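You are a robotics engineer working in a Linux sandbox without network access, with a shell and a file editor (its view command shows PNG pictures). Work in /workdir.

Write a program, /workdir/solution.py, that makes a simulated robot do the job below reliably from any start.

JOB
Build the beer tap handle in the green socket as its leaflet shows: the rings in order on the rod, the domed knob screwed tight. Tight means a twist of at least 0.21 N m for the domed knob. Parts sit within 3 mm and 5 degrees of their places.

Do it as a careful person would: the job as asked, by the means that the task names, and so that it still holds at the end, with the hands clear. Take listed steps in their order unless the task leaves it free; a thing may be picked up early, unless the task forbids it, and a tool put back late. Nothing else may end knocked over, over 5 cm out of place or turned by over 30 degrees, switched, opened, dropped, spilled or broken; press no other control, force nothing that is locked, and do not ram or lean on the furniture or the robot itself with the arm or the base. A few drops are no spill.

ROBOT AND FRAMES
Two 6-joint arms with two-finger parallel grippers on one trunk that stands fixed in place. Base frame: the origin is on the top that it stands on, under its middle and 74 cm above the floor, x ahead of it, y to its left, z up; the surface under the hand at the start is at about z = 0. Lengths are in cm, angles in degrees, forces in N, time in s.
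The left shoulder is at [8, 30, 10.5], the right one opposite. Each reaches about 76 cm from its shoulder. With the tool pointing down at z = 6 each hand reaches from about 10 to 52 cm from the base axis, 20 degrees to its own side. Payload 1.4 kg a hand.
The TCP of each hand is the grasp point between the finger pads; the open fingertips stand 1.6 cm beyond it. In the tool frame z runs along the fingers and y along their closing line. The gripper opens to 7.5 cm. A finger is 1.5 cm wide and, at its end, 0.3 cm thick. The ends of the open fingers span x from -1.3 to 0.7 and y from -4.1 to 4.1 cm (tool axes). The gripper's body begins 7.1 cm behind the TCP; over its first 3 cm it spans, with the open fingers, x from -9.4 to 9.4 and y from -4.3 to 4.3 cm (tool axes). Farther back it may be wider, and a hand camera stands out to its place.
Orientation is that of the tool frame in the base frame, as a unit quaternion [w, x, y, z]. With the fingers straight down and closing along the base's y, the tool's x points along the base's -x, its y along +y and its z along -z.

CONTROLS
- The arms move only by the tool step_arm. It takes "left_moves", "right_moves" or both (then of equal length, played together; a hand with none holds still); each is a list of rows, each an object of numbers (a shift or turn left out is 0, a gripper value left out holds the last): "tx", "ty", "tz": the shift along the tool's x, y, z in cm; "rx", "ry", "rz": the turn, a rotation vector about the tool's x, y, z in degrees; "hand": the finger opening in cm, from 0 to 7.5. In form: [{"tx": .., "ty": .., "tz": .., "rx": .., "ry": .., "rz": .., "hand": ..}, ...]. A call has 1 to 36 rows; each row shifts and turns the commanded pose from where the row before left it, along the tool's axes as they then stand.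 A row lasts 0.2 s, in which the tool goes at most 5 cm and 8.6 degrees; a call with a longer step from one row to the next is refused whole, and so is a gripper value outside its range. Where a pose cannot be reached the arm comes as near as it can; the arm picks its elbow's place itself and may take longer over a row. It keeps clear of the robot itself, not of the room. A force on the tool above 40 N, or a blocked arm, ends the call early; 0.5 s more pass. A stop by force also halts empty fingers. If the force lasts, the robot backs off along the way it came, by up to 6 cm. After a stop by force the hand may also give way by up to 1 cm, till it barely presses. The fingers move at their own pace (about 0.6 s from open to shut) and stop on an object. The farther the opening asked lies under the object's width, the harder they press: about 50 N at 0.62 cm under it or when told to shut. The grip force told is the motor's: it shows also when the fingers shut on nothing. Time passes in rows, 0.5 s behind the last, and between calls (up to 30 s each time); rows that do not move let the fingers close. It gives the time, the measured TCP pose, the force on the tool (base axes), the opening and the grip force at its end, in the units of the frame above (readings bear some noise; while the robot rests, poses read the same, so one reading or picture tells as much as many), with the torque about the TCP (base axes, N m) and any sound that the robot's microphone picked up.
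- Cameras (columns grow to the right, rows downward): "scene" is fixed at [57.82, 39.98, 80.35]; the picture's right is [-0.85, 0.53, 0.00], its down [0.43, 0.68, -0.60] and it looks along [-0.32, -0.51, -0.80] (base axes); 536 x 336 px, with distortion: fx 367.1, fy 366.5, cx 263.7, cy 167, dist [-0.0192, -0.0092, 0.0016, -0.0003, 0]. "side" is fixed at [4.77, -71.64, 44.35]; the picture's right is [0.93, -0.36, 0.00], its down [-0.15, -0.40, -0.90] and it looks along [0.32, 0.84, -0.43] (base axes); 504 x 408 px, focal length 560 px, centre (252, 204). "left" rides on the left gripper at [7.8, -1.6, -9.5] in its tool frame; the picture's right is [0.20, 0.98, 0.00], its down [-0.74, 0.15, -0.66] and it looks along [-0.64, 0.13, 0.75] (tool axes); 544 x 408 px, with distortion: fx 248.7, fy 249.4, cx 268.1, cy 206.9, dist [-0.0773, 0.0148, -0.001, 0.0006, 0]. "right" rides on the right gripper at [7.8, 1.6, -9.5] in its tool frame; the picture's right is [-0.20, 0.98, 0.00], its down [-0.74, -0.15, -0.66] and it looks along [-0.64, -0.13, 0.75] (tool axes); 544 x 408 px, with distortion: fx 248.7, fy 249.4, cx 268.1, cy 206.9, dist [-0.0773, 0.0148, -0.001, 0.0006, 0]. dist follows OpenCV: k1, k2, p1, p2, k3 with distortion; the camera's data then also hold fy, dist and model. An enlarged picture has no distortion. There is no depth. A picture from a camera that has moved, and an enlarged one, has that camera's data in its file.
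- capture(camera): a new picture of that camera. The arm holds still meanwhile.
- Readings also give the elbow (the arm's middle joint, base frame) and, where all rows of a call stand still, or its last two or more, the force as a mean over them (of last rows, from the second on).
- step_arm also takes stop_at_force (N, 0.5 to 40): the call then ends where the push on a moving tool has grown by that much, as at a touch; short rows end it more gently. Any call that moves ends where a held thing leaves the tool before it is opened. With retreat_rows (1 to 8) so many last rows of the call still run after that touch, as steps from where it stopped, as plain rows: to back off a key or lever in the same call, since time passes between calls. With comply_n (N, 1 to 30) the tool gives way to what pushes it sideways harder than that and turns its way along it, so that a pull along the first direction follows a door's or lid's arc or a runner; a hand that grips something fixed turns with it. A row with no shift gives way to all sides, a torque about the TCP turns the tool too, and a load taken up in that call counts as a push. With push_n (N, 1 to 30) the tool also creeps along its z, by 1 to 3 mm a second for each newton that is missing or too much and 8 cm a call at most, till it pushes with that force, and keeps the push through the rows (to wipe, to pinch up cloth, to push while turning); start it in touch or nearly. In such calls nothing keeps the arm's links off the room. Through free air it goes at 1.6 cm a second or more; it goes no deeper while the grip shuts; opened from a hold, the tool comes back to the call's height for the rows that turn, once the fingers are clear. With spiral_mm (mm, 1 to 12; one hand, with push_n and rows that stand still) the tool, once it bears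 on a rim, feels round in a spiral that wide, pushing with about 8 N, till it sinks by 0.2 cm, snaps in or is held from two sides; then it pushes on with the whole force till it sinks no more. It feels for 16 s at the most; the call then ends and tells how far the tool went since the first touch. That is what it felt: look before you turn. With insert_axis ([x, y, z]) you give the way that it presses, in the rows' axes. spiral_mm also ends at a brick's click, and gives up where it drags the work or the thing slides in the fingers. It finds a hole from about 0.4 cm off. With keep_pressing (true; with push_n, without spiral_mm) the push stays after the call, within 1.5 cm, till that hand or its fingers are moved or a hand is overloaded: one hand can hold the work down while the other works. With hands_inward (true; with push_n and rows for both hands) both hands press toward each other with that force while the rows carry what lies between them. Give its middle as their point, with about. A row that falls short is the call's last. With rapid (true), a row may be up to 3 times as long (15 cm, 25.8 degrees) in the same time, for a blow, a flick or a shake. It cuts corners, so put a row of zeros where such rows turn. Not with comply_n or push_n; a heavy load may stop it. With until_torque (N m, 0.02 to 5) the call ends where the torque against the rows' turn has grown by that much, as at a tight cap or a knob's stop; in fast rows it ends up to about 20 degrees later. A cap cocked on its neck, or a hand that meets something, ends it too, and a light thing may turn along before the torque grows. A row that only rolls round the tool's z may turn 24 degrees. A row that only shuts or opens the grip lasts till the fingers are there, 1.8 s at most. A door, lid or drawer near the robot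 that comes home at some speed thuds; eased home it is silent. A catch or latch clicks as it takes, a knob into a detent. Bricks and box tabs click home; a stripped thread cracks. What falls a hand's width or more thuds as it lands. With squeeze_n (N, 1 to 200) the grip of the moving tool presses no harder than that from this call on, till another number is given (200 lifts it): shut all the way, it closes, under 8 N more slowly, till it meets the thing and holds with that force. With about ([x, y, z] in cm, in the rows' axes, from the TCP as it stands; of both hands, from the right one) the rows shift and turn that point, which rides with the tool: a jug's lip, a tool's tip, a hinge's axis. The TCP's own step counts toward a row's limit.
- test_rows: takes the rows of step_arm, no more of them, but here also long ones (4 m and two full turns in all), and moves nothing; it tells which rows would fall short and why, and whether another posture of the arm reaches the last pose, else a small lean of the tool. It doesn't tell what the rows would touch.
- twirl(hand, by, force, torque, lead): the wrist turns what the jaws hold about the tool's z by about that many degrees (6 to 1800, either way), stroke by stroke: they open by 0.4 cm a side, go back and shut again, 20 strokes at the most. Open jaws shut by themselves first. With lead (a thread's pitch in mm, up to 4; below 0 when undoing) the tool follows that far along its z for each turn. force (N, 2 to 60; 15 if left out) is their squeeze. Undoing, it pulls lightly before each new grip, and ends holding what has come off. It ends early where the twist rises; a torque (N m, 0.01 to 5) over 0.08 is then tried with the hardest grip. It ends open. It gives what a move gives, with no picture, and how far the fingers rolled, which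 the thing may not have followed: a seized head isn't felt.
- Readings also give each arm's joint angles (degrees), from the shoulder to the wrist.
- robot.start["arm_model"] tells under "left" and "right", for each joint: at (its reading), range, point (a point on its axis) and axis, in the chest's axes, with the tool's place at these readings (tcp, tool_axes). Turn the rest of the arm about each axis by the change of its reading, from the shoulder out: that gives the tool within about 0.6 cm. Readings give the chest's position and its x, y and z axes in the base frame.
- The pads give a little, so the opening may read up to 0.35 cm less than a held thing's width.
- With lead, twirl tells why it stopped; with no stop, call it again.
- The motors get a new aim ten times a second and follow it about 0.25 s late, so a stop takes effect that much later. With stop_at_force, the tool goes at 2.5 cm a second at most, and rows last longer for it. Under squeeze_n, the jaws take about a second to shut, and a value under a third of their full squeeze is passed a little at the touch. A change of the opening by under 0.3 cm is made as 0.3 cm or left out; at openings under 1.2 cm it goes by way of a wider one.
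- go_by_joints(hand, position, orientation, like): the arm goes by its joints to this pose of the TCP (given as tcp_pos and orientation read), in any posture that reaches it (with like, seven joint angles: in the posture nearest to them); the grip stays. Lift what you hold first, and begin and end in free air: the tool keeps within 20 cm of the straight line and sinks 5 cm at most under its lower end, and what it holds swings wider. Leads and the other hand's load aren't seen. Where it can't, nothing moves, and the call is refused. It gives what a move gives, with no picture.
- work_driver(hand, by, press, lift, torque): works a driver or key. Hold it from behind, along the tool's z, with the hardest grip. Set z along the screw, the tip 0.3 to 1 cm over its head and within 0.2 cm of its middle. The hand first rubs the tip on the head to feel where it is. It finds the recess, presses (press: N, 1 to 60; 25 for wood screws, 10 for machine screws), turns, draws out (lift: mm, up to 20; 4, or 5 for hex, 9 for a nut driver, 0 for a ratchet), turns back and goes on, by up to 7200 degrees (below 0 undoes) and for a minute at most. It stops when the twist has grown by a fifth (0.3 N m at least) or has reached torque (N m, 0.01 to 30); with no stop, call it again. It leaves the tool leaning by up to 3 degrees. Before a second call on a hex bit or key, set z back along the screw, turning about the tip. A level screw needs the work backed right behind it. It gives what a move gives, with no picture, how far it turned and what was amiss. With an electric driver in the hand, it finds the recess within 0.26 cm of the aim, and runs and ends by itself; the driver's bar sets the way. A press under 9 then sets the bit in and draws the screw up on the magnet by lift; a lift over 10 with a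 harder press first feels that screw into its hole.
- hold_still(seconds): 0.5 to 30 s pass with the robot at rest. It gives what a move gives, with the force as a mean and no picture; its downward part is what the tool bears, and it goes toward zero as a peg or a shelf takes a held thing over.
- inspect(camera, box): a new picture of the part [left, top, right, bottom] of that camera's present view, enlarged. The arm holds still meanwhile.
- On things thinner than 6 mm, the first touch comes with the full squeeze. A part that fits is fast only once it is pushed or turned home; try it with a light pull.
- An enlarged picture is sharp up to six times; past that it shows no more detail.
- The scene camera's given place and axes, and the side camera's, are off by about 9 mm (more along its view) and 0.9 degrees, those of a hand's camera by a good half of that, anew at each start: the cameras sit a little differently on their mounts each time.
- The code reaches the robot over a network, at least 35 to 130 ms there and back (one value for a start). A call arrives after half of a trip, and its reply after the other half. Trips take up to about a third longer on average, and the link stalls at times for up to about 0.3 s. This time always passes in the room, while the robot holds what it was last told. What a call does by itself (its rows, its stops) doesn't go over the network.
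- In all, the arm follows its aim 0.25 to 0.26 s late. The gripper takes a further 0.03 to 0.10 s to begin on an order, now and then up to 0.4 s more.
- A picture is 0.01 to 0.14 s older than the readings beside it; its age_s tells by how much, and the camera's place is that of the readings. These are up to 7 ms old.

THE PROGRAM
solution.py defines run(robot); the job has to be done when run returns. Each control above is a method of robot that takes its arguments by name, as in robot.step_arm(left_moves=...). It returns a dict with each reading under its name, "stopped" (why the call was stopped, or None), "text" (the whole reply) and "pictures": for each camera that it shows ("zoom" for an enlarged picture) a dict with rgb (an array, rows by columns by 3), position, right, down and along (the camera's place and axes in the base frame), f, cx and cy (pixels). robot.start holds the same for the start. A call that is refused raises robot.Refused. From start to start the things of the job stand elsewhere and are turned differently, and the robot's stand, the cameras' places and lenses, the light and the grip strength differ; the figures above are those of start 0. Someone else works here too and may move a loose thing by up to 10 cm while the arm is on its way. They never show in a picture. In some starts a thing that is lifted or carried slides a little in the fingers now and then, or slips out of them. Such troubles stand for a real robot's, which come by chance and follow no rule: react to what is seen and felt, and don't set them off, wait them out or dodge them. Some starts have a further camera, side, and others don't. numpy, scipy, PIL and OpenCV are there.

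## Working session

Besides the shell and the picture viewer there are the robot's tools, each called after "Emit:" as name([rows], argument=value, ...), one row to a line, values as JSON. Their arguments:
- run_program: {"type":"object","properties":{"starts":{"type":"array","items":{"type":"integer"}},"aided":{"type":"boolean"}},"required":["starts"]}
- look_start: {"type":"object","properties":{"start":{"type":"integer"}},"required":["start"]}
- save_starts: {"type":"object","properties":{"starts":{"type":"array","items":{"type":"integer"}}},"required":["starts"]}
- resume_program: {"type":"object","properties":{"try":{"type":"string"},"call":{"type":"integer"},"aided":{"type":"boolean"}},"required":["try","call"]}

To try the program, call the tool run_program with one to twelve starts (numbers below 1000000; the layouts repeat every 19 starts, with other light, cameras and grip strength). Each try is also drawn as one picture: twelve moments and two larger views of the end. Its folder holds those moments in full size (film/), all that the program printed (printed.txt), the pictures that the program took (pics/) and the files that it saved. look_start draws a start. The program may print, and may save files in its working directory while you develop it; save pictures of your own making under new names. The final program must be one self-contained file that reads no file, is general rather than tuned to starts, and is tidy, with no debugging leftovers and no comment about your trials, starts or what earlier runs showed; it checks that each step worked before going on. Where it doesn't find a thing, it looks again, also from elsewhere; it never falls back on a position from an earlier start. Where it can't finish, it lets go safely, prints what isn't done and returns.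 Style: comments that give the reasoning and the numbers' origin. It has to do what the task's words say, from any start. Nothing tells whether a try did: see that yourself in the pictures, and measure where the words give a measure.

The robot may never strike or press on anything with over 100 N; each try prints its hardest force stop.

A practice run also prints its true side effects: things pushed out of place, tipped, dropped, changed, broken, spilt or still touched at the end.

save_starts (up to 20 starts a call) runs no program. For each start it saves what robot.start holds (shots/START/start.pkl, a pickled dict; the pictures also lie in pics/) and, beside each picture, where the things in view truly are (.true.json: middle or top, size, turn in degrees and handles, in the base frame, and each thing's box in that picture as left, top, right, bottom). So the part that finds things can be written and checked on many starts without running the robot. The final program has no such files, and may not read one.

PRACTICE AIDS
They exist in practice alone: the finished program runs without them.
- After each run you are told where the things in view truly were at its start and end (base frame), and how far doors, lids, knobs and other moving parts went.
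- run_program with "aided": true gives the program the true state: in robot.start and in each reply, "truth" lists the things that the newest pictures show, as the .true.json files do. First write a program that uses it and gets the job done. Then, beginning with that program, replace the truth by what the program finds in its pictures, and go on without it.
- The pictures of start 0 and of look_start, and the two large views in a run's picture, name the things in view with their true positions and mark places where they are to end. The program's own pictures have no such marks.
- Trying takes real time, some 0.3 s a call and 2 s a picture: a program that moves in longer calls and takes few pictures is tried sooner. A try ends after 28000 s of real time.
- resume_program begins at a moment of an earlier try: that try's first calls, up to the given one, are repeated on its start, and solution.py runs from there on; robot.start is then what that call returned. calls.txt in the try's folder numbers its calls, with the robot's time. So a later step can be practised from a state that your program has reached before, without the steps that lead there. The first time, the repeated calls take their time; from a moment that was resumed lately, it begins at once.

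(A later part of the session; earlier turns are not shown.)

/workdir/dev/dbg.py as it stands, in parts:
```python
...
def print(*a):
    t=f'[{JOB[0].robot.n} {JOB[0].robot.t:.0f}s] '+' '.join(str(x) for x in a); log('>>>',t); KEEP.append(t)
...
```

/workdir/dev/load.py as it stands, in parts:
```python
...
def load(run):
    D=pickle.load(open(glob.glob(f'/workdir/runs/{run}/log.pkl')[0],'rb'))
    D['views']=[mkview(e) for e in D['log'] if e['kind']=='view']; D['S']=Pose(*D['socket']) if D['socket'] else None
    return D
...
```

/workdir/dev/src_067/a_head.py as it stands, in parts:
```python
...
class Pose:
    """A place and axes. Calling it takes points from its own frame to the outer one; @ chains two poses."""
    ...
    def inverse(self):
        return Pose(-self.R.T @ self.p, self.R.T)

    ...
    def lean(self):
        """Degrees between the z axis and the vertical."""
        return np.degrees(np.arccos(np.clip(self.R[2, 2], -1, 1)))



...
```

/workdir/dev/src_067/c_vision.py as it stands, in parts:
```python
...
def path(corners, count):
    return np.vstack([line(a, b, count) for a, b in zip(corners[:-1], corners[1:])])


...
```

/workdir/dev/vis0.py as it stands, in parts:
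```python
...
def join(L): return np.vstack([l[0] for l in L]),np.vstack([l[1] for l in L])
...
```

```bash
cd /workdir && cat > solution.py <<'E'
import numpy as np
def show(tag, r):
    print(tag, r.get('time'), r['right_tcp_pos'], 'F', r['right_wrist_force'], 'w', r['right_gripper_width'], 'ff', r['right_finger_force'], r.get('stopped'))
def run(robot):
    show('start', robot.start)
    for i in range(8):
        show('hold', robot.hold_still(seconds=0.5))
        if i in (0,3,7): robot.inspect(camera='right', box=[190,110,370,245])
E
cat > /tmp/oak.py <<'E'
import sys,pickle,glob,numpy as np
sys.path.insert(0,'/workdir/dev'); from solution_067 import *
np.set_printoptions(precision=2,suppress=True,linewidth=170)
for f in sorted(glob.glob('runs/*/log.pkl')):
    run=f.split('/')[1]
    if run<'029' or run[:3] in('056','057','058'): continue
    L=pickle.load(open(f,'rb'))['log']; row=[]
    for e in L:
        for ft in e.get('fits',[]):
            if ft[0]=='in hand' and ft[1].startswith('oak'):
                tool=Pose(*e['tool']); ring=Pose(*ft[3]); rel=ring.inverse()(tool([[0.5,0,1.6]]))[0]
                row.append('w%.2f tipz %.2f x %.2f lean %.0f'%(e['width'],rel[2],rel[0],ring.lean()))
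    if row: print(run,' | '.join(row[:3]))
E
python3 /tmp/oak.py
```

```text
030_start77 w3.96 tipz -0.02 x -0.10 lean 1 | w3.96 tipz 0.00 x -0.15 lean 0
030_start79 w3.96 tipz -0.05 x -0.08 lean 1 | w3.96 tipz -0.05 x -0.08 lean 0
030_start80 w3.93 tipz -0.07 x 0.05 lean 1 | w3.93 tipz -0.04 x 0.00 lean 0
030_start91 w3.80 tipz 0.02 x 0.63 lean 0 | w3.80 tipz -0.03 x 0.72 lean 1
030_start94 w3.94 tipz -0.02 x 0.08 lean 1 | w3.94 tipz -0.03 x 0.07 lean 0
030_start96 w4.12 tipz -0.01 x 0.08 lean 0 | w4.12 tipz -0.01 x 0.06 lean 0
032_start100 w3.98 tipz -0.02 x 0.28 lean 0 | w3.98 tipz 0.01 x 0.22 lean 1
032_start101 w3.92 tipz 0.01 x 0.13 lean 2 | w3.92 tipz 0.01 x 0.11 lean 0
032_start102 w3.92 tipz -0.00 x 0.28 lean 0 | w3.92 tipz 0.02 x 0.23 lean 0
032_start104 w3.94 tipz -0.05 x 0.27 lean 0 | w3.94 tipz -0.05 x 0.26 lean 0
032_start105 w3.95 tipz -0.06 x 0.20 lean 0 | w3.95 tipz -0.03 x 0.13 lean 0
032_start106 w3.92 tipz 0.09 x 0.10 lean 2 | w3.92 tipz 0.09 x 0.09 lean 0
032_start107 w3.94 tipz -0.06 x 0.22 lean 0 | w3.94 tipz -0.03 x 0.17 lean 0
032_start108 w3.94 tipz -0.04 x 0.26 lean 0 | w3.94 tipz -0.04 x 0.25 lean 0
032_start97 w3.96 tipz -0.00 x 0.25 lean 1 | w3.96 tipz 0.02 x 0.18 lean 1
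032_start98 w3.94 tipz 0.00 x 0.18 lean 2 | w3.94 tipz 0.03 x 0.16 lean 1
047_start103 w3.89 tipz 0.10 x -0.12 lean 2 | w3.89 tipz 0.10 x -0.15 lean 0
047_start109 w3.94 tipz -0.05 x 0.48 lean 0 | w3.94 tipz -0.03 x 0.44 lean 0
047_start110 w3.78 tipz -0.01 x 0.66 lean 1 | w3.78 tipz -0.00 x 0.66 lean 0
047_start99 w3.93 tipz -0.04 x 0.12 lean 1 | w3.93 tipz -0.01 x 0.07 lean 0
048_start100 w3.92 tipz -0.01 x -0.10 lean 1 | w3.98 tipz -0.22 x 0.38 lean 6 | w3.98 tipz -0.21 x 0.35 lean 1
048_start104 w3.96 tipz -0.07 x 0.32 lean 1 | w3.98 tipz -0.04 x 0.34 lean 0 | w3.98 tipz -0.05 x 0.36 lean 1
048_start109 w3.94 tipz -0.04 x 0.35 lean 0 | w3.94 tipz -0.02 x 0.32 lean 0
049_start100 w3.95 tipz -0.01 x 0.26 lean 1 | w3.95 tipz -0.00 x 0.24 lean 1
049_start104 w3.94 tipz -0.05 x 0.14 lean 1 | w3.94 tipz -0.06 x 0.15 lean 0
049_start107 w3.94 tipz -0.06 x 0.29 lean 0 | w3.94 tipz -0.03 x 0.25 lean 0
060_start129 w3.91 tipz 0.15 x -0.22 lean 4 | w3.91 tipz 0.17 x -0.27 lean 0
```

Emit:
resume_program(try="067_start134", call=385)

```text
start 134: the program ran to its end; ended at 345 s after 11 calls; force stops 0; side effects: tap shoulder is still touched; picture: runs/068_start134/film.png
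truly, at the start (base frame, cm): core rod middle [43.1, -26.9, 8.6], turned -73.0 degrees; brown foot ring middle [37.0, -30.6, 1.1], turned -145.0 degrees; pale ring middle [28.6, -11.9, 0.8], turned -118.0 degrees; red cone ring middle [45.9, -11.4, 1.2], turned 82.0 degrees; black ring middle [27.8, -22.2, 0.8], turned 97.0 degrees; label barrel middle [40.5, 2.3, 1.5], turned 58.0 degrees; oak shoulder ring middle [27.1, -36.6, 0.8], turned -72.0 degrees; domed knob middle [36.7, 10.0, 1.6], turned -129.0 degrees; red sleeve middle [34.5, 28.0, 3.8], turned 90.0 degrees; black thumb nut middle [37.5, 41.0, 12.5], turned -90.0 degrees; clamp washer middle [37.5, 41.0, 10.7], turned 90.0 degrees; worn sleeve middle [37.5, 41.0, 6.2], turned 90.0 degrees; wide green sleeve middle [41.5, 19.0, 3.8], turned 90.0 degrees; leaflet middle [61.9, 41.0, 13.3], turned -90.0 degrees; leaflet middle [62.4, -16.5, 13.3], turned -92.0 degrees; pale slat middle [21.9, -50.6, 2.3], turned 0.0 degrees
truly, at the end (base frame, cm): core rod middle [37.5, -15.0, 9.2], turned -30.0 degrees; brown foot ring middle [37.5, -15.0, 5.1], turned -149.0 degrees; pale ring middle [37.5, -15.0, 7.0], turned -87.0 degrees; red cone ring middle [37.5, -15.0, 9.0], turned 113.0 degrees; black ring middle [37.5, -15.0, 10.9], turned 114.0 degrees; label barrel middle [37.5, -15.0, 13.2], turned 38.0 degrees; oak shoulder ring middle [27.0, -36.5, 5.3], turned -71.0 degrees; domed knob middle [36.7, 10.0, 1.6], turned -129.0 degrees; black thumb nut middle [37.5, 41.0, 12.5], turned -90.0 degrees; pale slat middle [21.9, -50.6, 2.3], turned 0.0 degrees; clamp washer middle [37.5, 41.0, 10.7], turned 90.0 degrees; pale slat middle [21.9, -54.8, 2.3], turned 0.0 degrees; worn sleeve middle [37.5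, 41.0, 6.2], turned 90.0 degrees; red sleeve middle [34.5, 28.0, 3.8], turned 90.0 degrees; pale slat middle [21.9, -59.0, 2.3], turned 0.0 degrees; pale slat middle [21.9, -63.2, 2.3], turned 0.0 degrees
start 336.3 [27.4, -36.71, 6.77] F [-0.8, -0.3, -2.6] w 3.96 ff 9.3 None
hold 337.3 [27.41, -36.72, 6.77] F [-0.1, -0.9, -2.4] w 3.96 ff 9.4 None
hold 338.4 [27.42, -36.72, 6.78] F [0.9, -0.4, -2.0] w 3.96 ff 8.8 None
hold 339.5 [27.42, -36.72, 6.79] F [0.7, -0.2, -2.5] w 3.96 ff 9.5 None
hold 340.5 [27.43, -36.72, 6.8] F [-0.2, -0.1, -0.7] w 3.96 ff 9.2 None
hold 341.6 [27.44, -36.72, 6.81] F [0.2, -0.1, -1.2] w 3.96 ff 9.1 None
hold 342.6 [27.44, -36.72, 6.82] F [0.1, 0.4, -2.9] w 3.96 ff 9.1 None
hold 343.7 [27.43, -36.73, 6.82] F [-0.4, -0.7, -1.3] w 3.96 ff 9.3 None
hold 344.7 [27.44, -36.73, 6.83] F [-0.2, -0.1, -1.0] w 3.96 ff 8.9 None
```

```bash
cd /workdir && cp dev/solution_067.py solution.py && grep -n "last_seen\|self\.things\|self\.loose\|GRASP_HEIGHT" src/*.py | cut -c1-175; sed -n 8,24p src/f_find.py; grep -n "def recover" -A48 src/g_job.py; grep -n "^ROD *=" -A2 src/b_things.py
```

```text
src/f_find.py:18:        self.loose = list(PARTS)                           # the parts that are not yet on the rod
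src/f_find.py:19:        self.things = {}                                   # kind: pose, for those whose place is known
src/f_find.py:20:        self.last_seen = {}                                # kind: where to begin looking for it
src/f_find.py:142:        for other in [k for k, old in self.things.items() if np.linalg.norm(old.p - pose.p) < 2.5]:
src/f_find.py:144:        self.things[kind], self.last_seen[kind] = pose, pose.p
src/f_find.py:148:        self.things.pop(kind, None)
src/f_find.py:176:                self.holder, self.last_seen[ROD] = pose, pose.p * [1, 1, 0]
src/f_find.py:180:        fits = [(*self.recognise(view, kind, point, 2.8), kind) for kind in self.loose]
src/f_find.py:229:        if not self.search(lambda: kind in self.things, self.last_seen.get(kind, self.socket.p), 12):
src/f_find.py:231:        return self.things[kind]
src/f_find.py:237:        self.rod, self.last_seen[ROD] = rod, rod.p * [1, 1, 0]
src/f_find.py:273:        arm, centre = self.right, self.last_seen[ROD]
src/g_job.py:7:GRASP_HEIGHT = 1.9       # of the TCP over a part's foot: the fingertips, 1.6 cm beyond, stay just above that
src/g_job.py:92:        self.search(lambda: len(self.things) == len(PARTS), self.socket.p, 25)
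src/g_job.py:152:        elif now.p[2] < GRASP_HEIGHT + HOVER:
src/g_job.py:153:            arm.glide(now.shifted((GRASP_HEIGHT + HOVER - now.p[2]) * UP))
src/g_job.py:168:                        self.last_seen[kind] = foot * [1, 1, 0]
src/g_job.py:201:        grip, self.last_seen[ROD] = arm.tool().inverse() @ rod, rod.p * [1, 1, 0]
src/g_job.py:336:                self.room.posts["rod"], self.last_seen[ROD] = (*hole.p[:2], 0.6, TIP_HEIGHT), hole.p
src/g_job.py:372:            return [hold(foot + (GRASP_HEIGHT + rise) * UP, yaw, tilt) for rise in (0, HOVER)]
src/g_job.py:415:            hover, grasp = (hold(foot + (GRASP_HEIGHT + rise) * UP, yaw, tilt) for rise in (HOVER, 0))
src/g_job.py:428:        foot = self.things[kind].p
src/g_job.py:429:        above = hold(foot + (GRASP_HEIGHT + 0.5) * UP, yaw, tilt, corner[0] - 0.14 if kind.tapers else None)
src/g_job.py:520:        grasp = part @ hold(GRASP_HEIGHT * UP, 0)
src/g_job.py:522:        self.go(arm, part @ hold(GRASP_HEIGHT * UP, 0, behind=6))
src/g_job.py:533:        grip = self.fetch(kind) if loose else hold(GRASP_HEIGHT * UP, 0).inverse()
src/g_job.py:552:        if kind in self.things:
src/g_job.py:576:        self.loose.remove(kind)
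src/g_job.py:584:        grip = self.fetch(kind) if loose else hold(GRASP_HEIGHT * UP, 0).inverse()
class Finder:
    """Knows where things are, and moves the hand cameras about to find out."""

    def __init__(self, robot):
        self.robot = robot
        self.right, self.left = self.arms = [Arm(robot, "right"), Arm(robot, "left")]
        self.room = Room(self.arms)
        self.random = np.random.default_rng(0)
        self.socket = self.holder = None                   # their poses on the table
        self.rod = None                                    # its pose, while it is known to stand or lie free
        self.loose = list(PARTS)                           # the parts that are not yet on the rod
        self.things = {}                                   # kind: pose, for those whose place is known
        self.last_seen = {}                                # kind: where to begin looking for it
        self.pictures = {arm: [] for arm in self.arms}     # whole pictures, for the map

    # -- getting about

155:    def recover(self, for_good=False):
156-        """After trouble: what is still in the fingers is set down, and the hand gets clear.
157-
158-        The rod stands on the table only just, so it stays in the hand while there is another try.
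159-        """
160-        for arm in self.arms:
161-            try:
162-                if self.held and self.held[0] is arm:
163-                    _, kind, grip = self.held
164-                    arm.call([{}, {}])
165-                    foot = (arm.tool() @ grip).p
166-                    threaded = np.hypot(*(foot - self.socket.p)[:2]) < 1 and foot[2] < TIP_HEIGHT - 0.2
167-                    if arm.width < kind.radius:            # the fingers have shut on nothing
168-                        self.last_seen[kind] = foot * [1, 1, 0]
169-                    elif kind is ROD or not threaded:
170-                        arm.rise(max(HOVER - foot[2], 0.5))
171-                        if kind is ROD and not for_good:
172-                            continue
173-                        self.put_down(arm, kind, grip)
174-                self.let_go(arm, 6.5)
175-            except Trouble as trouble:
176-                print(f"While getting clear: {trouble}.")
177-
178-    def leave(self):
179-        """Parks the arms. Something for which no spot was found is lowered till it touches, and let go there."""
180-        for arm in self.arms:
181-            try:
182-                if self.held and self.held[0] is arm:
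183-                    self.sink(arm, arm.tool(), 0, arm.tool().p[2], 0.5)
184-                    self.let_go(arm, 6.5)
185-                self.park(arm)
186-            except Trouble as trouble:
187-                print(f"While parking: {trouble}.")
188-
189-    # -- the rod
190-
191-    def sight_rod(self, rod, outline=rod_outline):
192-        """The pose of the rod from close by, and the share of its outline that fits."""
193-        view = self.right.look(rod(np.vstack([rectangle(2, 2), rectangle(1, ROD_LENGTH)])))
194-        poses = [Pose(rod.p, rod.R @ rot(np.radians(lean))) for lean in grid(*[[0, -1.2, 1.2]] * 2, [0])]
195-        pose, share = locate(view, outline, poses, 0.7, [0.2, 0.2, 0.2, 0.02, 0.02, 0.001])
196-        self.trace("rod near", "", view, outline, pose, share)
197-        return pose, share
198-
199-    def grip_rod(self, rod):
200-        arm = self.right
201-        grip, self.last_seen[ROD] = arm.tool().inverse() @ rod, rod.p * [1, 1, 0]
202-        arm.grip(0)
203-        if not 0.5 < arm.width < 1.4:    # the shaft is 1 cm thick, and the pads give by up to 0.35
100:ROD = Kind("core rod", ((SHAFT, 0), (SHAFT, ROD_LENGTH)), 0, ())
101-
102-
```

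```bash
cd /workdir && md5sum solution.py dev/solution_067.py && wc -l src/* && ls dev | head -80 && ls runs | tail -15
```

```text
fd2c2ecdef0d287f3630b140983b8708  solution.py
fd2c2ecdef0d287f3630b140983b8708  dev/solution_067.py
   115 src/a_head.py
   153 src/b_things.py
   208 src/c_vision.py
   361 src/d_arm.py
   156 src/e_room.py
   295 src/f_find.py
   641 src/g_job.py
  1929 total
D.pkl
call
cam0.py
collect.py
core1.py
cycles
dbg.py
ed.py
exp1.py
exp10.py
exp11.py
exp12.py
exp13.py
exp14.py
exp15.py
exp16.py
exp17.py
exp18.py
exp19.py
exp2.py
exp20.py
exp21.py
exp3.py
exp4.py
exp5.py
exp6.py
exp7.py
exp8.py
exp9.py
exp_far.py
exp_lag.py
exp_reach.py
kin.py
lib0.py
load.py
m1.py
m2.py
m3.py
offjob.py
pre.py
res.py
seed
set_fo.pkl
set_in.pkl
set_si.pkl
sheet.py
show.py
solution_050.py
solution_059.py
solution_067.py
src_030
src_032
src_048
src_049
src_059
src_067
src_old
stats.py
t1.py
t10.py
t11.py
t12.py
t13.py
t14.py
t15.py
t16.py
t17.py
t18.py
t19.py
t2.py
t20.py
t21.py
t22.py
t23.py
t24.py
t25.py
t3.py
t30.py
t31.py
t32.py
064_start124
064_start129
065_start129
066_start129
067_start133
067_start134
067_start135
067_start136
067_start137
067_start138
067_start139
067_start140
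067_start142
067_start148
068_start134
```

```bash
cd /workdir && cat src/a_head.py src/b_things.py
```

```text
"""Builds the beer tap handle: the rod into the socket, six rings onto the rod, the knob screwed tight.

The arms' readings are some degrees off, while a ring has under a millimetre of play on the rod. So each arm is first
calibrated with its hand camera on the socket, which is screwed down. Things are found by fitting their outlines to
the edges in enlarged pictures. Every part is measured again in the fingers, lowered by feel, and looked at in its
place before the next one is fetched.

A fit is judged by its share: the part of the outline that lies on edges. A thing in plain view has 0.7 to 0.95, and
mere clutter seldom over 0.4; the limits lie between, and lower where the place is known beforehand.

Lengths are in cm, forces in N; angles are in radians unless a name or comment says degrees.
"""
import functools
import itertools
from dataclasses import dataclass

import cv2
import numpy as np
from scipy import ndimage
from scipy.optimize import least_squares
from scipy.spatial.transform import Rotation

UP = np.array([0.0, 0.0, 1.0])
EYE = np.eye(3)


class Trouble(Exception):
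    """A step did not work; the message says what was seen or felt."""


# ---------------------------------------------------------------- geometry

def rot(vector):
    return Rotation.from_rotvec(vector).as_matrix()


def rotvec(matrix):
    return Rotation.from_matrix(matrix).as_rotvec()


def unit(v):
    return v / (np.linalg.norm(v, axis=-1, keepdims=True) + 1e-12)


def grid(*axes):
    """All combinations of the values along these axes, one to a row."""
    return np.stack(np.meshgrid(*axes, indexing="ij"), -1).reshape(-1, len(axes))


def spin(degrees):
    """Turn(s) about the vertical."""
    return rot(np.multiply.outer(np.radians(degrees), UP))


def aim(yaw, tilt):
    """Tool axes with the fingers pointing down, leaning by tilt towards the heading yaw (degrees)."""
    return spin(yaw) @ rot(np.multiply.outer(np.radians(tilt), [0, -1, 0])) @ np.diag([-1.0, 1.0, -1.0])


def heading(R):
    """The yaw of aim() that belongs to these tool axes."""
    return np.degrees(np.arctan2(-R[..., 0, 1], R[..., 1, 1]))


def lean_to(axis):
    """The shortest turn that takes the vertical to this axis."""
    return rot(unit(np.cross(UP, axis)) * np.arccos(np.clip(axis[2], -1, 1)))


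def wrap(angle, period):
    return (angle + period / 2) % period - period / 2


def first(entry):
    return entry[0]


@dataclass
class Pose:
    """A place and axes. Calling it takes points from its own frame to the outer one; @ chains two poses."""
    p: np.ndarray
    R: np.ndarray

    def __matmul__(self, other):
        return Pose(self.p + self.R @ other.p, self.R @ other.R)

    def __call__(self, points):
        return self.p + np.asarray(points) @ self.R.T

    def inverse(self):
        return Pose(-self.R.T @ self.p, self.R.T)

    def shifted(self, by):
        return Pose(self.p + by, self.R)

    def turned(self, turn, about):
        return Pose(about + turn @ (self.p - about), turn @ self.R)

    def yaw(self):
        """Degrees from the base's x to the x axis, seen from above."""
        return np.degrees(np.arctan2(self.R[1, 0], self.R[0, 0]))

    def spun(self, yaw):
        """Turned about its own z axis to this yaw."""
        return Pose(self.p, self.R @ spin(yaw - self.yaw()))

    def lean(self):
        """Degrees between the z axis and the vertical."""
        return np.degrees(np.arccos(np.clip(self.R[2, 2], -1, 1)))



def stacked(poses):
    """The places and the axes of these poses, as two arrays."""
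    return np.array([pose.p for pose in poses]), np.array([pose.R for pose in poses])

# ---------------------------------------------------------------- the things of the job

@dataclass(frozen=True)
class Kind:
    """A turned part, the right way up."""
    name: str
    wall: tuple       # (radius, height) pairs from the foot up
    bore: float
    colour: tuple     # of its top against the table, in logarithms: brightness, warmth, greenness
    lines: tuple = ()     # heights of the edges of printed stripes, which a fit might otherwise take for a rim

    @property
    def height(self):
        return self.wall[-1][1]

    @property
    def radius(self):
        return max(r for r, _ in self.wall)

    @property
    def tapers(self):
        """Whether it narrows upward right from its foot."""
        return self.wall[1][0] < self.wall[0][0]

    def corners(self, count=48):
        """Points round the wall; the rims are bevelled, which takes 0.4 mm off at each end."""
        return np.vstack([arc(np.clip(z, 0.04, self.height - 0.04) * UP, r, count)[:, :3] for r, z in self.wall])

    def outline(self, eye):
        rows, near = [silhouette(self.corners(), eye, 64)], np.arctan2(eye[1], eye[0])
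        for (radius, z), outward in ((self.wall[0], -1), (self.wall[-1], 1)):
            if self.bore and (eye[2] - z) * outward > 0:   # a face that the eye sees adds its bore and its near rim
                rows.append(arc(z * UP, self.bore, 20))
                rows.append(arc((z - 0.04 * outward) * UP, radius, 16, near - 1.3, near + 1.3))
        if np.hypot(*eye[:2]) - self.radius > 0.6 * abs(eye[2]):       # from steeper above, the stripes run together
            rows += [arc(z * UP, self.radius, 10, near - 1, near + 1) for z in self.lines]
        return np.vstack(rows)

    def box(self, margin):
        return grid(*[[-self.radius - margin, self.radius + margin]] * 2, [0, self.height])


# The parts in the leaflet's order. All of the kit's measures and colours are taken from enlarged pictures of it.
RINGS = [Kind("brown foot ring", ((1.25, 0), (1.45, 2.2)), 0.54, (-0.28, 0.38, -0.06)),
         Kind("pale ring", ((1.45, 0), (1.6, 1.6)), 0.54, (0.5, 0.17, 0.02)),
         Kind("red cone ring", ((1.6, 0), (1.95, 2.4)), 0.54, (-0.13, 0.8, -0.23)),
         Kind("black ring", ((1.95, 0), (2.1, 1.5)), 0.54, (-0.6, -0.02, -0.04)),
         Kind("label barrel", ((2.1, 0), (2.1, 3.0)), 0.54, (0.48, 0.2, 0.03), (0.3, 0.6, 2.4, 2.7)),
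         Kind("oak shoulder ring", ((2.1, 0), (1.6, 1.6)), 0.54, (0.17, 0.58, 0.08))]
KNOB = Kind("domed knob", ((1.6, 0), (1.6, 1.6), (1.48, 2.21), (1.13, 2.73), (0.61, 3.08), (0.01, 3.2)), 0,
            (-0.37, 0.42, -0.07))
PARTS = RINGS + [KNOB]

SOCKET_TOP, PLATE_TOP, PLATE_HALF, HEX_HOLE = 2.36, 0.89, np.array([3.47, 4.47]), 1.117


def hexagon(radius, z):
    return radius * spin(np.arange(7) * 60)[:, :, 0] + z * UP


def rectangle(half, z):
    return np.c_[np.array([(-1, -1), (1, -1), (1, 1), (-1, 1), (-1, -1)]) * half, np.full(5, z)]


def nearest_sides(corners, eye, count):
    """The sides of a level polygon that face the eye most."""
    return sorted(zip(corners[:-1], corners[1:]), key=lambda side: -(side[0] + side[1])[:2] @ eye[:2])[:count]


def socket_outline(eye):
    """The four screw heads, the hex hole's rim and the plate's edges against the table."""
    rows = [arc(centre, 0.355, 12) for centre in grid([-2.5, 2.5], [-3.5, 3.5], [1.0])]
    rows.append(path(hexagon(HEX_HOLE, SOCKET_TOP), 8))
    for a, b in nearest_sides(rectangle(PLATE_HALF, 0), eye, 4):
        middle = (a + b) / 2
        lift = 0 if (eye - middle) @ middle > 0 else PLATE_TOP * UP    # a near side shows its foot, a far one its top
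        rows.append(line(0.9 * a + 0.1 * middle + lift, 0.9 * b + 0.1 * middle + lift, 14))
    return np.vstack(rows)


HOLDER_TOP, HOLDER_FLOOR = 1.97, 0.4


def holder_outline(eye):
    """The block that the rod starts in: its top, the hole's near rim, and its plate's near screws and edges."""
    near = np.arctan2(eye[1], eye[0])
    screws = sorted(rectangle(2.2, 0.48)[:4], key=lambda centre: -centre @ eye)[:3]
    return np.vstack([path(rectangle(2.1, HOLDER_TOP), 10), arc(HOLDER_TOP * UP, 1.19, 14, near - 1.2, near + 1.2),
                      *(arc(centre, 0.355, 10) for centre in screws),
                      *(line(a, b, 12) for a, b in nearest_sides(rectangle(3.0, 0), eye, 2))])


# The rod's radii and heights, from its foot up: hex foot, ferrule, shaft, thread.
HEX_FOOT, FERRULE, FERRULE_TOP, SHAFT, SHAFT_TOP, THREAD, ROD_LENGTH = 1.1, 1.255, 3.0, 0.5, 15.0, 0.4, 16.4
ROD_SEAT = 1.0                                                         # the floor of the socket's hole
TIP_HEIGHT = ROD_SEAT + ROD_LENGTH
LYING_SLOPE = (FERRULE - THREAD) / (ROD_LENGTH - FERRULE_TOP)          # on the table
LYING_HEIGHT = THREAD + LYING_SLOPE * ROD_LENGTH / 2                   # of its middle
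ROD = Kind("core rod", ((SHAFT, 0), (SHAFT, ROD_LENGTH)), 0, ())


def flanks(eye, radius, low, high, count):
    """The two outer edges of a cylinder about the z axis."""
    near, half = np.arctan2(eye[1], eye[0]), np.arccos(min(radius / np.hypot(eye[0], eye[1]), 1))
    sides = [radius * np.array([np.cos(a), np.sin(a), 0]) for a in (near - half, near + half)]
    return np.vstack([line(side + low * UP, side + high * UP, count) for side in sides])


def tip_outline(eye, bare=4.0):
    """The rod's upper end, bare for this length, about the middle of its end face."""
    return np.vstack([flanks(eye, SHAFT, -bare, SHAFT_TOP - ROD_LENGTH, 14), flanks(eye, THREAD, -1.0, -0.2, 8),
                      arc(0 * UP, 0.31, 20)])


def rod_outline(eye):
    """All that shows of the rod while its foot is in a hole."""
    return np.vstack([arc(FERRULE_TOP * UP, FERRULE, 20), flanks(eye, SHAFT, FERRULE_TOP + 1, SHAFT_TOP, 30),
                      flanks(eye, THREAD, ROD_LENGTH - 1, ROD_LENGTH - 0.2, 4), arc(ROD_LENGTH * UP, 0.31, 10)])


def fallen_outline(eye):
    """The whole rod. However it is rolled, its hex foot looks about 1.03 cm thick to each side."""
    return np.vstack([rod_outline(eye), flanks(eye, FERRULE, 2.1, 2.9, 5), flanks(eye, 1.03, 0.2, 1.8, 6),
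                      arc(0 * UP, 1.03, 14)])


def fallen_poses(middle, direction):
    """Poses of a rod that lies roughly along this line, either way round. A low one may rest on ferrule and tip."""
    lines = [(middle, unit(axis + rise * UP)) for rise in (0, -0.13, 0.13) for axis in (direction, -direction)]
    if middle[2] < 2.5:
        lines += [(np.r_[middle[:2], LYING_HEIGHT], unit(spin(turn) @ unit(direction * [1, 1, 0]) - LYING_SLOPE * UP))
                  for turn in (0, -5, 5, 175, 180, 185)]
    shifts = sorted(np.arange(-6, 6.1, 0.5), key=abs)
    return [Pose(point + (shift - ROD_LENGTH / 2) * axis, lean_to(axis)) for point, axis in lines for shift in shifts]


def shank_outline(eye):
    """What shows of the held rod however it is turned: the ferrule's top and the shaft over it."""
    return np.vstack([arc(FERRULE_TOP * UP, FERRULE, 32), flanks(eye, SHAFT, FERRULE_TOP + 0.2, FERRULE_TOP + 5, 14)])


def foot_outline(eye):
    """The lower end of the held rod. The chrome mirrors its surroundings, so only these edges can be trusted."""
    sides = nearest_sides(hexagon(HEX_FOOT, 0), eye, 3)
    return np.vstack([*(line(a, b, count) for (a, b), count in zip(sides, (12, 12, 6))),
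                      *(line(corner, corner + 1.6 * UP, 5) for corner in sides[0]),
                      arc(FERRULE_TOP * UP, FERRULE, 24), flanks(eye, SHAFT, FERRULE_TOP + 0.2, FERRULE_TOP + 3, 8)])


def about(outline, origin):
    """The same outline, about another origin."""
    return lambda eye: outline(eye + origin) - np.r_[origin, 0, 0, 0]
```

```bash
cd /workdir && cat src/c_vision.py src/e_room.py
```

```text
# ---------------------------------------------------------------- pictures

class View:
    """A picture with its lens and the camera's pose (axes: right, down, along)."""

    def __init__(self, picture):
        self.rgb = picture["rgb"]
        axes = np.array([picture["right"], picture["down"], picture["along"]]).T
        self.pose = Pose(np.array(picture["position"], float), Rotation.from_matrix(axes).as_matrix())
        self.f = np.array([picture["f"], picture.get("fy", picture["f"])])
        self.centre = np.array([picture["cx"], picture["cy"]]) - 0.5   # pixel middles at whole numbers
        self.dist = np.array(picture.get("dist", np.zeros(5)), float)
        self.size = np.array(self.rgb.shape[1::-1])
        self.hidden = np.zeros(self.rgb.shape[:2], np.uint8)           # 1 where the own hand is in the way
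        self.q = None                                                  # the arm's joints at the time
        # Logarithms make an edge as strong in shadow as in light; the 20 keeps dark grain down.
        self.log = np.log(cv2.GaussianBlur(self.rgb.astype(np.float32), (0, 0), 0.9) + 20)

    def project(self, local):
        """Pixels of points given in the camera's axes."""
        x, y = np.moveaxis(local[..., :2] / np.maximum(local[..., 2:], 0.01), -1, 0)
        k1, k2, p1, p2, k3 = self.dist
        r2 = np.minimum(x * x + y * y, 3)
        gain = 1 + k1 * r2 + k2 * r2 ** 2 + k3 * r2 ** 3
        bent = [x * gain + 2 * p1 * x * y + p2 * (r2 + 2 * x * x), y * gain + p1 * (r2 + 2 * y * y) + 2 * p2 * x * y]
        return np.stack(bent, -1) * self.f + self.centre

    def pixels(self, points):
        return self.project((np.asarray(points) - self.pose.p) @ self.pose.R)

    def rays(self, pixels):
        xy = (np.atleast_2d(pixels).astype(float) - self.centre) / self.f
        xy = cv2.undistortPoints(xy[:, None], EYE, self.dist)[:, 0]
        return unit(np.c_[xy, np.ones(len(xy))] @ self.pose.R.T)

    def set_down(self, pose, height):
        """Slides an upright thing along the line of sight to its point at this height, till it stands on the table."""
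        ray = pose(height * UP) - self.pose.p
        return pose.shifted(-ray * pose.p[2] / ray[2])

    def shows(self, pixels, margin=3):
        """Whether these pixels lie in the picture and off the hand."""
        inside = ((pixels > margin) & (pixels < self.size - 1 - margin)).all(-1)
        u, v = np.moveaxis(np.clip(pixels, 0, self.size - 1).astype(int), -1, 0)
        return inside & (self.hidden[v, u] == 0)

    def sample(self, pixels, image=None):
        image = self.log if image is None else image
        flat = np.asarray(pixels, np.float32).reshape(len(pixels), -1, 2)
        values = cv2.remap(image, flat[..., 0], flat[..., 1], cv2.INTER_LINEAR, borderMode=cv2.BORDER_REPLICATE)
        return values.reshape(np.shape(pixels)[:-1] + image.shape[2:])

    def bar_field(self):
        """Per pixel, the doubled direction of a thin bar and how clearly it shows (0 to 1).

        Across a bar the brightness goes up and down; what a mere edge would add, the net change, is taken off.
        """
        gx, gy = (cv2.Sobel(self.log.mean(2), cv2.CV_32F, *order) / 8 for order in ((1, 0), (0, 1)))
        slope = np.hypot(gx, gy) + 1e-6
        sums = cv2.GaussianBlur(np.dstack([(gx * gx - gy * gy) / slope, 2 * gx * gy / slope, gx, gy]), (0, 0), 3)
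        bar = np.maximum(np.linalg.norm(sums[..., :2], axis=2) - np.linalg.norm(sums[..., 2:], axis=2), 0)
        return np.dstack([sums[..., :2], bar / (bar + 0.02)])

    def bars(self, points):
        """At each point: the normal of the plane through the camera and a bar, its clearness, and whether it shows."""
        pixels = self.pixels(points)
        cos, sin, clear = np.moveaxis(self.sample(pixels, self.bar_field), -1, 0)
        across = np.arctan2(sin, cos) / 2
        along = np.stack([-np.sin(across), np.cos(across), 0 * across], -1) @ self.pose.R.T
        return unit(np.cross(points - self.pose.p, along)), clear * self.shows(pixels), self.shows(pixels)

    def normals(self, points, tangents):
        """The pixels of an outline's points, and the directions across it there."""
        pixels = self.pixels(points)
        along = unit(self.pixels(points + 0.01 * tangents) - pixels)
        return pixels, along[:, ::-1] * [-1, 1]

    def edges(self, pixels, normals, span):
        """Offset and weight (0 to 1) of the nearest clear edge within span pixels along each normal."""
        steps = np.arange(-span - 1, span + 1.01, 0.5)
        across = pixels[:, None] + normals[:, None] * steps[:, None]
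        sideways = normals[:, None, ::-1] * [1, -1]
        profile = sum(self.sample(across + k * sideways) for k in (-1.5, 0, 1.5)) / 3
        slope, steps = np.linalg.norm(profile[:, 4:] - profile[:, :-4], axis=2), steps[2:-2]
        middle = slope[:, 1:-1]
        peaks = np.pad(middle * ((middle >= slope[:, :-2]) & (middle > slope[:, 2:])), ((0, 0), (1, 1)))
        best = np.argmax(np.minimum(peaks, 0.25) * np.exp(-0.5 * (steps / (0.6 * span)) ** 2), 1)
        best, row = np.clip(best, 1, len(steps) - 2), np.arange(len(best))
        a, b, c = (slope[row, best + k] for k in (-1, 0, 1))
        offsets = steps[best] + 0.5 * np.clip(0.5 * (a - c) / np.minimum(a - 2 * b + c, -1e-6), -1, 1)
        weights = np.clip((peaks[row, best] - 0.02) / 0.08, 0, 1)      # grain makes steps of 2 %; 10 % is plain
        return offsets, weights * self.shows(pixels)


# An outline is an array of rows (point, tangent) in a thing's own axes.

def arc(centre, radius, count, start=0.0, end=2 * np.pi):
    a = start + (np.arange(count) + 0.5) / count * (end - start)
    return np.c_[centre + radius * np.c_[np.cos(a), np.sin(a), 0 * a], -np.sin(a), np.cos(a), 0 * a]


def line(start, end, count):
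    start, end = np.array(start, float), np.array(end, float)
    part = (np.arange(count)[:, None] + 0.5) / count
    return np.c_[start + part * (end - start), np.tile(unit(end - start), (count, 1))]


def path(corners, count):
    return np.vstack([line(a, b, count) for a, b in zip(corners[:-1], corners[1:])])


def silhouette(points, eye, count):
    """The outer outline of a convex body with these corner points, as seen from eye."""
    facing = lean_to(unit(points.mean(0) - eye))
    local = (points - eye) @ facing
    flat = local[:, :2] / local[:, 2:]
    hull = cv2.convexHull(flat.astype(np.float32), returnPoints=False)[:, 0]
    hull = np.r_[hull, hull[0]]
    run = np.r_[0, np.cumsum(np.linalg.norm(np.diff(flat[hull], axis=0), axis=1))]
    at = (np.arange(count) + 0.5) / count * run[-1]
    side = np.searchsorted(run, at) - 1
    a, b = points[hull[side]], points[hull[side + 1]]
    return np.c_[a + (b - a) * ((at - run[side]) / (run[side + 1] - run[side]))[:, None], unit(b - a)]


def placed(outline, view, pose):
    """Points and tangents, in the view's frame of reference, of the outline that a thing at pose shows."""
    rows = outline(pose.inverse()(view.pose.p))
    return pose(rows[:, :3]), rows[:, 3:] @ pose.R.T


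def match(view, outline, poses, reach):
    """Slides each pose's outline over the picture by up to reach cm. Gives the best one and its edge score."""
    scale = view.f[0] / np.linalg.norm(poses[0].p - view.pose.p)       # pixels to the cm
    step = max(1.0, scale / 14)                                        # cells of about 0.7 mm
    small = cv2.resize(view.log, None, fx=1 / step, fy=1 / step, interpolation=cv2.INTER_AREA)
    gx, gy = (cv2.Sobel(small, cv2.CV_32F, *order) / 4 for order in ((1, 0), (0, 1)))
    # Doubled angles, so that an edge counts the same whichever side is brighter. A step of 8 % counts half.
    field = np.dstack([(gx * gx - gy * gy).sum(2), 2 * (gx * gy).sum(2)])
    field /= np.linalg.norm(field, axis=2, keepdims=True) + 0.08 ** 2
    k = int(reach * scale / step) + 1
    field = np.pad(cv2.GaussianBlur(field, (0, 0), 1.0), ((2 * k, 2 * k), (2 * k, 2 * k), (0, 0)))
    best = (-1.0, poses[0])
    for pose in poses:
        pixels, normals = view.normals(*placed(outline, view, pose))
        score = np.zeros((2 * k + 1, 2 * k + 1), np.float32)
        for (u, v), (nu, nv) in zip(np.round((pixels + 0.5) / step - 0.5).astype(int) + k, normals):
            if 0 <= u < field.shape[1] - 2 * k and 0 <= v < field.shape[0] - 2 * k:
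                score += field[v:v + 2 * k + 1, u:u + 2 * k + 1] @ np.float32([nu * nu - nv * nv, 2 * nu * nv])
        if score.max() / len(pixels) > best[0]:
            v, u = np.unravel_index(score.argmax(), score.shape)
            ray = view.rays(view.pixels(pose.p) + np.array([u - k, v - k]) * step)[0]
            best = (score.max() / len(pixels), Pose(view.pose.p + ray * np.linalg.norm(pose.p - view.pose.p), pose.R))
    return best[1], best[0]


def fit(sights, pose, spread, prior=None, spans=(10, 6, 4, 3, 2, 2)):
    """Moves a thing's pose till its outlines lie on the pictures' edges.

    sights: (view, outline) pairs. spread: how far the pose may plausibly lie from prior, as three shifts and
    three turns in the prior's axes. spans: how many pixels away an edge is sought, pass by pass.
    Gives the pose and its share.
    """
    prior, stiffness = prior or pose, np.diag(1 / np.square(spread))
    for span in spans:
        slopes, gaps, weights, visible = [], [], [], 0
        for view, outline in sights:
            points, tangents = placed(outline, view, pose)
            pixels, normals = view.normals(points, tangents)
            moves = [*prior.R.T, *(np.cross(axis, points - pose.p) for axis in prior.R.T)]
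            shifts = [(view.pixels(points + 1e-4 * move) - pixels) / 1e-4 for move in moves]
            slopes.append((np.array(shifts) * normals).sum(2).T)
            gap, weight = view.edges(pixels, normals, span)
            gaps.append(gap)
            weights.append(weight)
            visible += max(view.shows(pixels).sum(), len(pixels) / 2)
        slope, gap, weight = np.vstack(slopes), np.concatenate(gaps), np.concatenate(weights)
        off = np.r_[(pose.p - prior.p) @ prior.R, rotvec(pose.R @ prior.R.T) @ prior.R]
        move = np.zeros(6)
        for _ in range(8):                                             # reweighting drops the stray edges
            trust = weight / (1 + ((slope @ move - gap) / max(0.5, span / 4)) ** 2) ** 2
            pull = slope.T @ (trust * gap) - stiffness @ off
            move = np.linalg.solve(slope.T @ (slope * trust[:, None]) + stiffness, pull)
        pose = Pose(pose.p + prior.R @ move[:3], rot(prior.R @ move[3:]) @ pose.R)
    return pose, np.sum(on_edge(view, pose, slope @ move - gap, weight)) / visible


def on_edge(view, pose, gap, weight):
    """Which points of an outline have a clear edge within a pixel, or within 0.35 mm."""
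    return (np.abs(gap) < max(1.0, 0.035 * view.f[0] / np.linalg.norm(pose.p - view.pose.p))) & (weight > 0.2)


WIDE_SPANS = (12, 10, 8, 6, 4, 3, 2, 2)


def locate(view, outline, guesses, reach, spread, enough=0.75):
    """Finds a thing that lies within reach of one of the guesses, of which the likeliest comes first."""
    best = (guesses[0], -1.0)
    for guess in guesses:
        start, _ = match(view, outline, [guess], reach)
        pose, share = fit([(view, outline)], start, spread, guess, (18, 14, *WIDE_SPANS[1:]))
        if share > best[1] + 0.02:
            best = pose, share
        if share > enough:
            break
    return best


# ---------------------------------------------------------------- the room

def shade(colour):
    """Brightness, warmth and greenness of a difference of log colours."""
    red, green, blue = np.moveaxis(colour, -1, 0)
    return np.stack([(red + green + blue) / 3, red - blue, green - (red + blue) / 2], -1)


class TopView:
    """A picture redrawn as a map of a level plane, each place's colour taken against its surroundings."""
    CELL = 0.25
    XS, YS = np.arange(2, 66, CELL), np.arange(-56, 56, CELL)          # a little more than the hands reach

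    def __init__(self, view, z, surroundings):
        self.points = grid(self.XS, self.YS, [z]).reshape(len(self.XS), len(self.YS), 3)
        pixels = view.pixels(self.points)
        self.range = np.linalg.norm(self.points - view.pose.p, axis=2)
        self.shown = view.shows(pixels)
        colour = view.sample(pixels)
        nearest = ndimage.distance_transform_edt(~self.shown[::2, ::2], return_distances=False, return_indices=True)
        coarse = np.uint8(90 * (colour[::2, ::2][tuple(nearest)] - 2.9))       # the median filter needs bytes
        table = cv2.resize(cv2.medianBlur(coarse, 2 * surroundings + 1), self.shown.shape[::-1]) / 90 + 2.9
        self.shade = shade(colour - table)

    def blobs(self, mask, least, most):
        """The points of each patch of mask whose area lies between least and most."""
        labels, count = ndimage.label(ndimage.binary_opening(mask & self.shown))
        areas = np.bincount(labels.ravel()) * self.CELL ** 2
        return [self.points[labels == i] for i in range(1, count + 1) if least < areas[i] < most]

    def spots(self, apart):
        """Places that stand out from the table while the circle at this distance round them does not; best first."""
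        contrast = np.float32(np.linalg.norm(self.shade * [1, 1.4, 1.6], axis=2) * self.shown)

        def mean(low, high):
            radius = np.hypot(*np.ogrid[-24:25, -24:25]) * self.CELL
            ring = np.float32((radius >= low) & (radius < high))
            part = cv2.filter2D(np.float32(self.shown), -1, ring / ring.sum())
            return cv2.filter2D(contrast, -1, ring / ring.sum()) / np.maximum(part, 0.01), part

        (inner, inner_shown), (outer, outer_shown) = mean(0, apart - 2.3), mean(apart - 0.5, apart + 0.5)
        score = (inner - 1.5 * outer) * (inner_shown > 0.9) * (outer_shown > 0.4) * (self.range < 50)
        peaks = (score == ndimage.maximum_filter(score, 15)) & (score > 0.1)
        return self.points[peaks][np.argsort(-score[peaks])]


def new_bars(views, earlier, centre):
    """Middles and directions of bars as long as the rod that the views show and the earlier ones don't; best first."""
    def seen(pictures, points):
        return map(np.array, zip(*[view.bars(points) for view in pictures]))

    def agreement(pictures, points, directions, spare):
        normals, clear, shown = seen(pictures, points)
        votes = np.sort(clear * np.exp(-((normals * directions).sum(-1) / 0.15) ** 2), 0)
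        return votes[:-spare].sum(0) / (shown.sum(0) + 1.5)

    def support(points, directions):     # any two pictures agree on some line, so the two best votes do not count
        gain = agreement(views, points, directions, 2) - agreement(earlier, points, directions, 1)
        return gain - 5 * (points[..., 2] < -0.5)

    cells = centre + grid(*[np.arange(-18, 18, 0.5)] * 2, np.arange(0.7, 14, 0.5)).reshape(72, -1, 3)
    # A bar lies in the planes of all pictures, so its direction is the one most nearly square to their normals.
    normals, clear, _ = seen(views, cells)
    directions = np.linalg.eigh(np.einsum("v...,v...i,v...j->...ij", clear, normals, normals))[1][..., 0]
    best = np.argsort(-support(cells, directions).ravel())[:6000]
    directions = directions.reshape(-1, 1, 3)[best]
    lines = cells.reshape(-1, 1, 3)[best] + np.arange(-16, 16.1, 0.5)[:, None] * directions
    scores = ndimage.uniform_filter1d(support(lines, directions), int(ROD_LENGTH / 0.5), 1, mode="constant")
    middles, scores = lines[np.arange(len(best)), scores.argmax(1)], scores.max(1)
    scores[middles[:, 2] - ROD_LENGTH / 2 * np.abs(directions[:, 0, 2]) > 4.5] = 0     # one end rests on something
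    for _ in range(10):
        middle, direction = middles[scores.argmax()], directions[scores.argmax(), 0]
        scores[np.linalg.norm(np.cross(middles - middle, direction), axis=1) < 1.5] = -1
        yield middle, direction


class Room:
    """What the arms have to keep clear of: upright posts for known things, a map of heights for all others."""
    XS, YS, ZS = np.arange(0.0, 72), np.arange(-64.0, 64), np.arange(0.5, 45)      # the map's cells, of 1 cm
    FLOOR = grid(XS, YS, [0]).reshape(len(XS), len(YS), 3)

    def __init__(self, arms):
        self.posts = {}                  # name: x, y, radius, height
        self.place_robot(arms)
        self.map = None
        self.least_height = TIP_HEIGHT   # till the rod, the kit's tallest thing, is found, the hands keep above it

    def place_robot(self, arms):
        """The arms' bases, and the trunk 6 cm behind their middle, where the calibration puts them.

        The trunk is a round foot, a narrower clamp and a pole that leans back; the sizes are from pictures.
        """
        bases = {arm.name + " base": arm.frames(arm.q)[3][0, 0, :2] for arm in arms}
        self.posts.update({name: (*base, 6, 14) for name, base in bases.items()})
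        x, y = np.mean(list(bases.values()), 0) - [6, 0]
        self.posts.update(trunk=(x, y, 5.2, 5), clamp=(x, y, 4.5, 11), pole=(x - 2.5, y, 5, 60))

    def distance(self, points, skip=()):
        """From the nearest thing. Unless skipped, the table counts as high enough to cover a part that was moved."""
        x, y, z = np.moveaxis(points, -1, 0)
        least = np.full(z.shape, 20.0) if "table" in skip else z - self.least_height
        if self.map is not None:
            cells = [x - self.XS[0], y - self.YS[0], z - self.ZS[0]]
            least = np.minimum(least, ndimage.map_coordinates(self.map, cells, order=1, mode="nearest"))
        for name, (px, py, radius, height) in self.posts.items():
            if name not in skip:
                aside, above = np.hypot(x - px, y - py) - radius, z - height
                outside = np.hypot(np.maximum(aside, 0), np.maximum(above, 0))
                least = np.minimum(least, outside + np.minimum(np.maximum(aside, above), 0))
        return least

    def chart(self, views_by_arm, centre):
        """Maps what stands round the work at centre."""
        heights = self.coloured_things(views_by_arm, centre)
        for x, y, radius, _ in self.posts.values():                   # these are known better than the map would tell
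            heights[np.linalg.norm(self.FLOOR - [x, y, 0], axis=2) < radius + 2.5] = 0
        heights = np.maximum(heights, self.leaflets(sum(views_by_arm, []), centre))
        far = np.linalg.norm(self.FLOOR - centre, axis=2) > 45        # too poorly seen to go low
        heights[far] = np.maximum(heights[far], 14)
        self.map = ndimage.distance_transform_edt(self.ZS > heights[..., None]) - 0.6

    def coloured_things(self, views_by_arm, centre):
        """Heights of the columns of cells that look unlike the table's grey from wherever they are seen."""
        cells = self.FLOOR.reshape(-1, 1, 3) + np.outer(self.ZS[:16], UP)
        table = centre + grid(np.arange(-16, 9, 2), np.arange(-20, 21, 2), [0])
        seen, unlike = np.zeros((2, *cells.shape[:2]))
        for views in filter(None, views_by_arm):                      # each camera has its own colour cast
            grey = np.median(np.vstack([v.sample(v.pixels(table))[v.shows(v.pixels(table))] for v in views]), 0)
            for view in views:
                pixels = view.pixels(cells)
                seen += view.shows(pixels)
                unlike += view.shows(pixels) & (np.std(view.sample(pixels) - grey, axis=2) > 0.1)
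        heights = np.cumprod((unlike >= 2) & (unlike >= 0.8 * seen), 1).sum(1).reshape(self.FLOOR.shape[:2])
        return np.where(heights >= 5, heights, 0)                     # the hands pass over lower things anyway

    def leaflets(self, views, centre):
        """Heights of the leaflets, which lean back by 30 degrees and are 27 cm tall.

        Strip by strip, a leaflet stands at the distance at which all pictures agree on its print.
        """
        feet, slope = centre[0] + np.arange(2, 24, 0.5), np.tan(np.radians(60))
        points = grid(feet, self.YS, np.arange(2, 24, 0.5)).reshape(len(feet) * len(self.YS), -1, 3)
        points[..., 0] += points[..., 2] / slope
        total, squares, count = np.zeros((3, *points.shape[:2]))
        for view in views:
            grey, pixels = view.log.mean(2), view.pixels(points)
            detail = np.clip((cv2.GaussianBlur(grey, (0, 0), 1.2) - cv2.GaussianBlur(grey, (0, 0), 5)) / 0.08, -1, 1)
            value = view.sample(pixels, detail) * view.shows(pixels, 8)
            total, squares, count = total + value, squares + value ** 2, count + view.shows(pixels, 8)
        shared, own = (ndimage.uniform_filter1d(a.sum(1).reshape(len(feet), -1), 3, 1)
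                       for a in ((total ** 2 - squares) / np.maximum(count - 1, 1), squares * (count > 1)))
        agreement = shared / (own + 3)
        foot = ndimage.median_filter(np.where(agreement.max(0) > 0.55, feet[agreement.argmax(0)], feet[-1] + 4), 5)
        return np.clip((self.XS[:, None] + 0.5 - foot) * slope, 0, 27)
```

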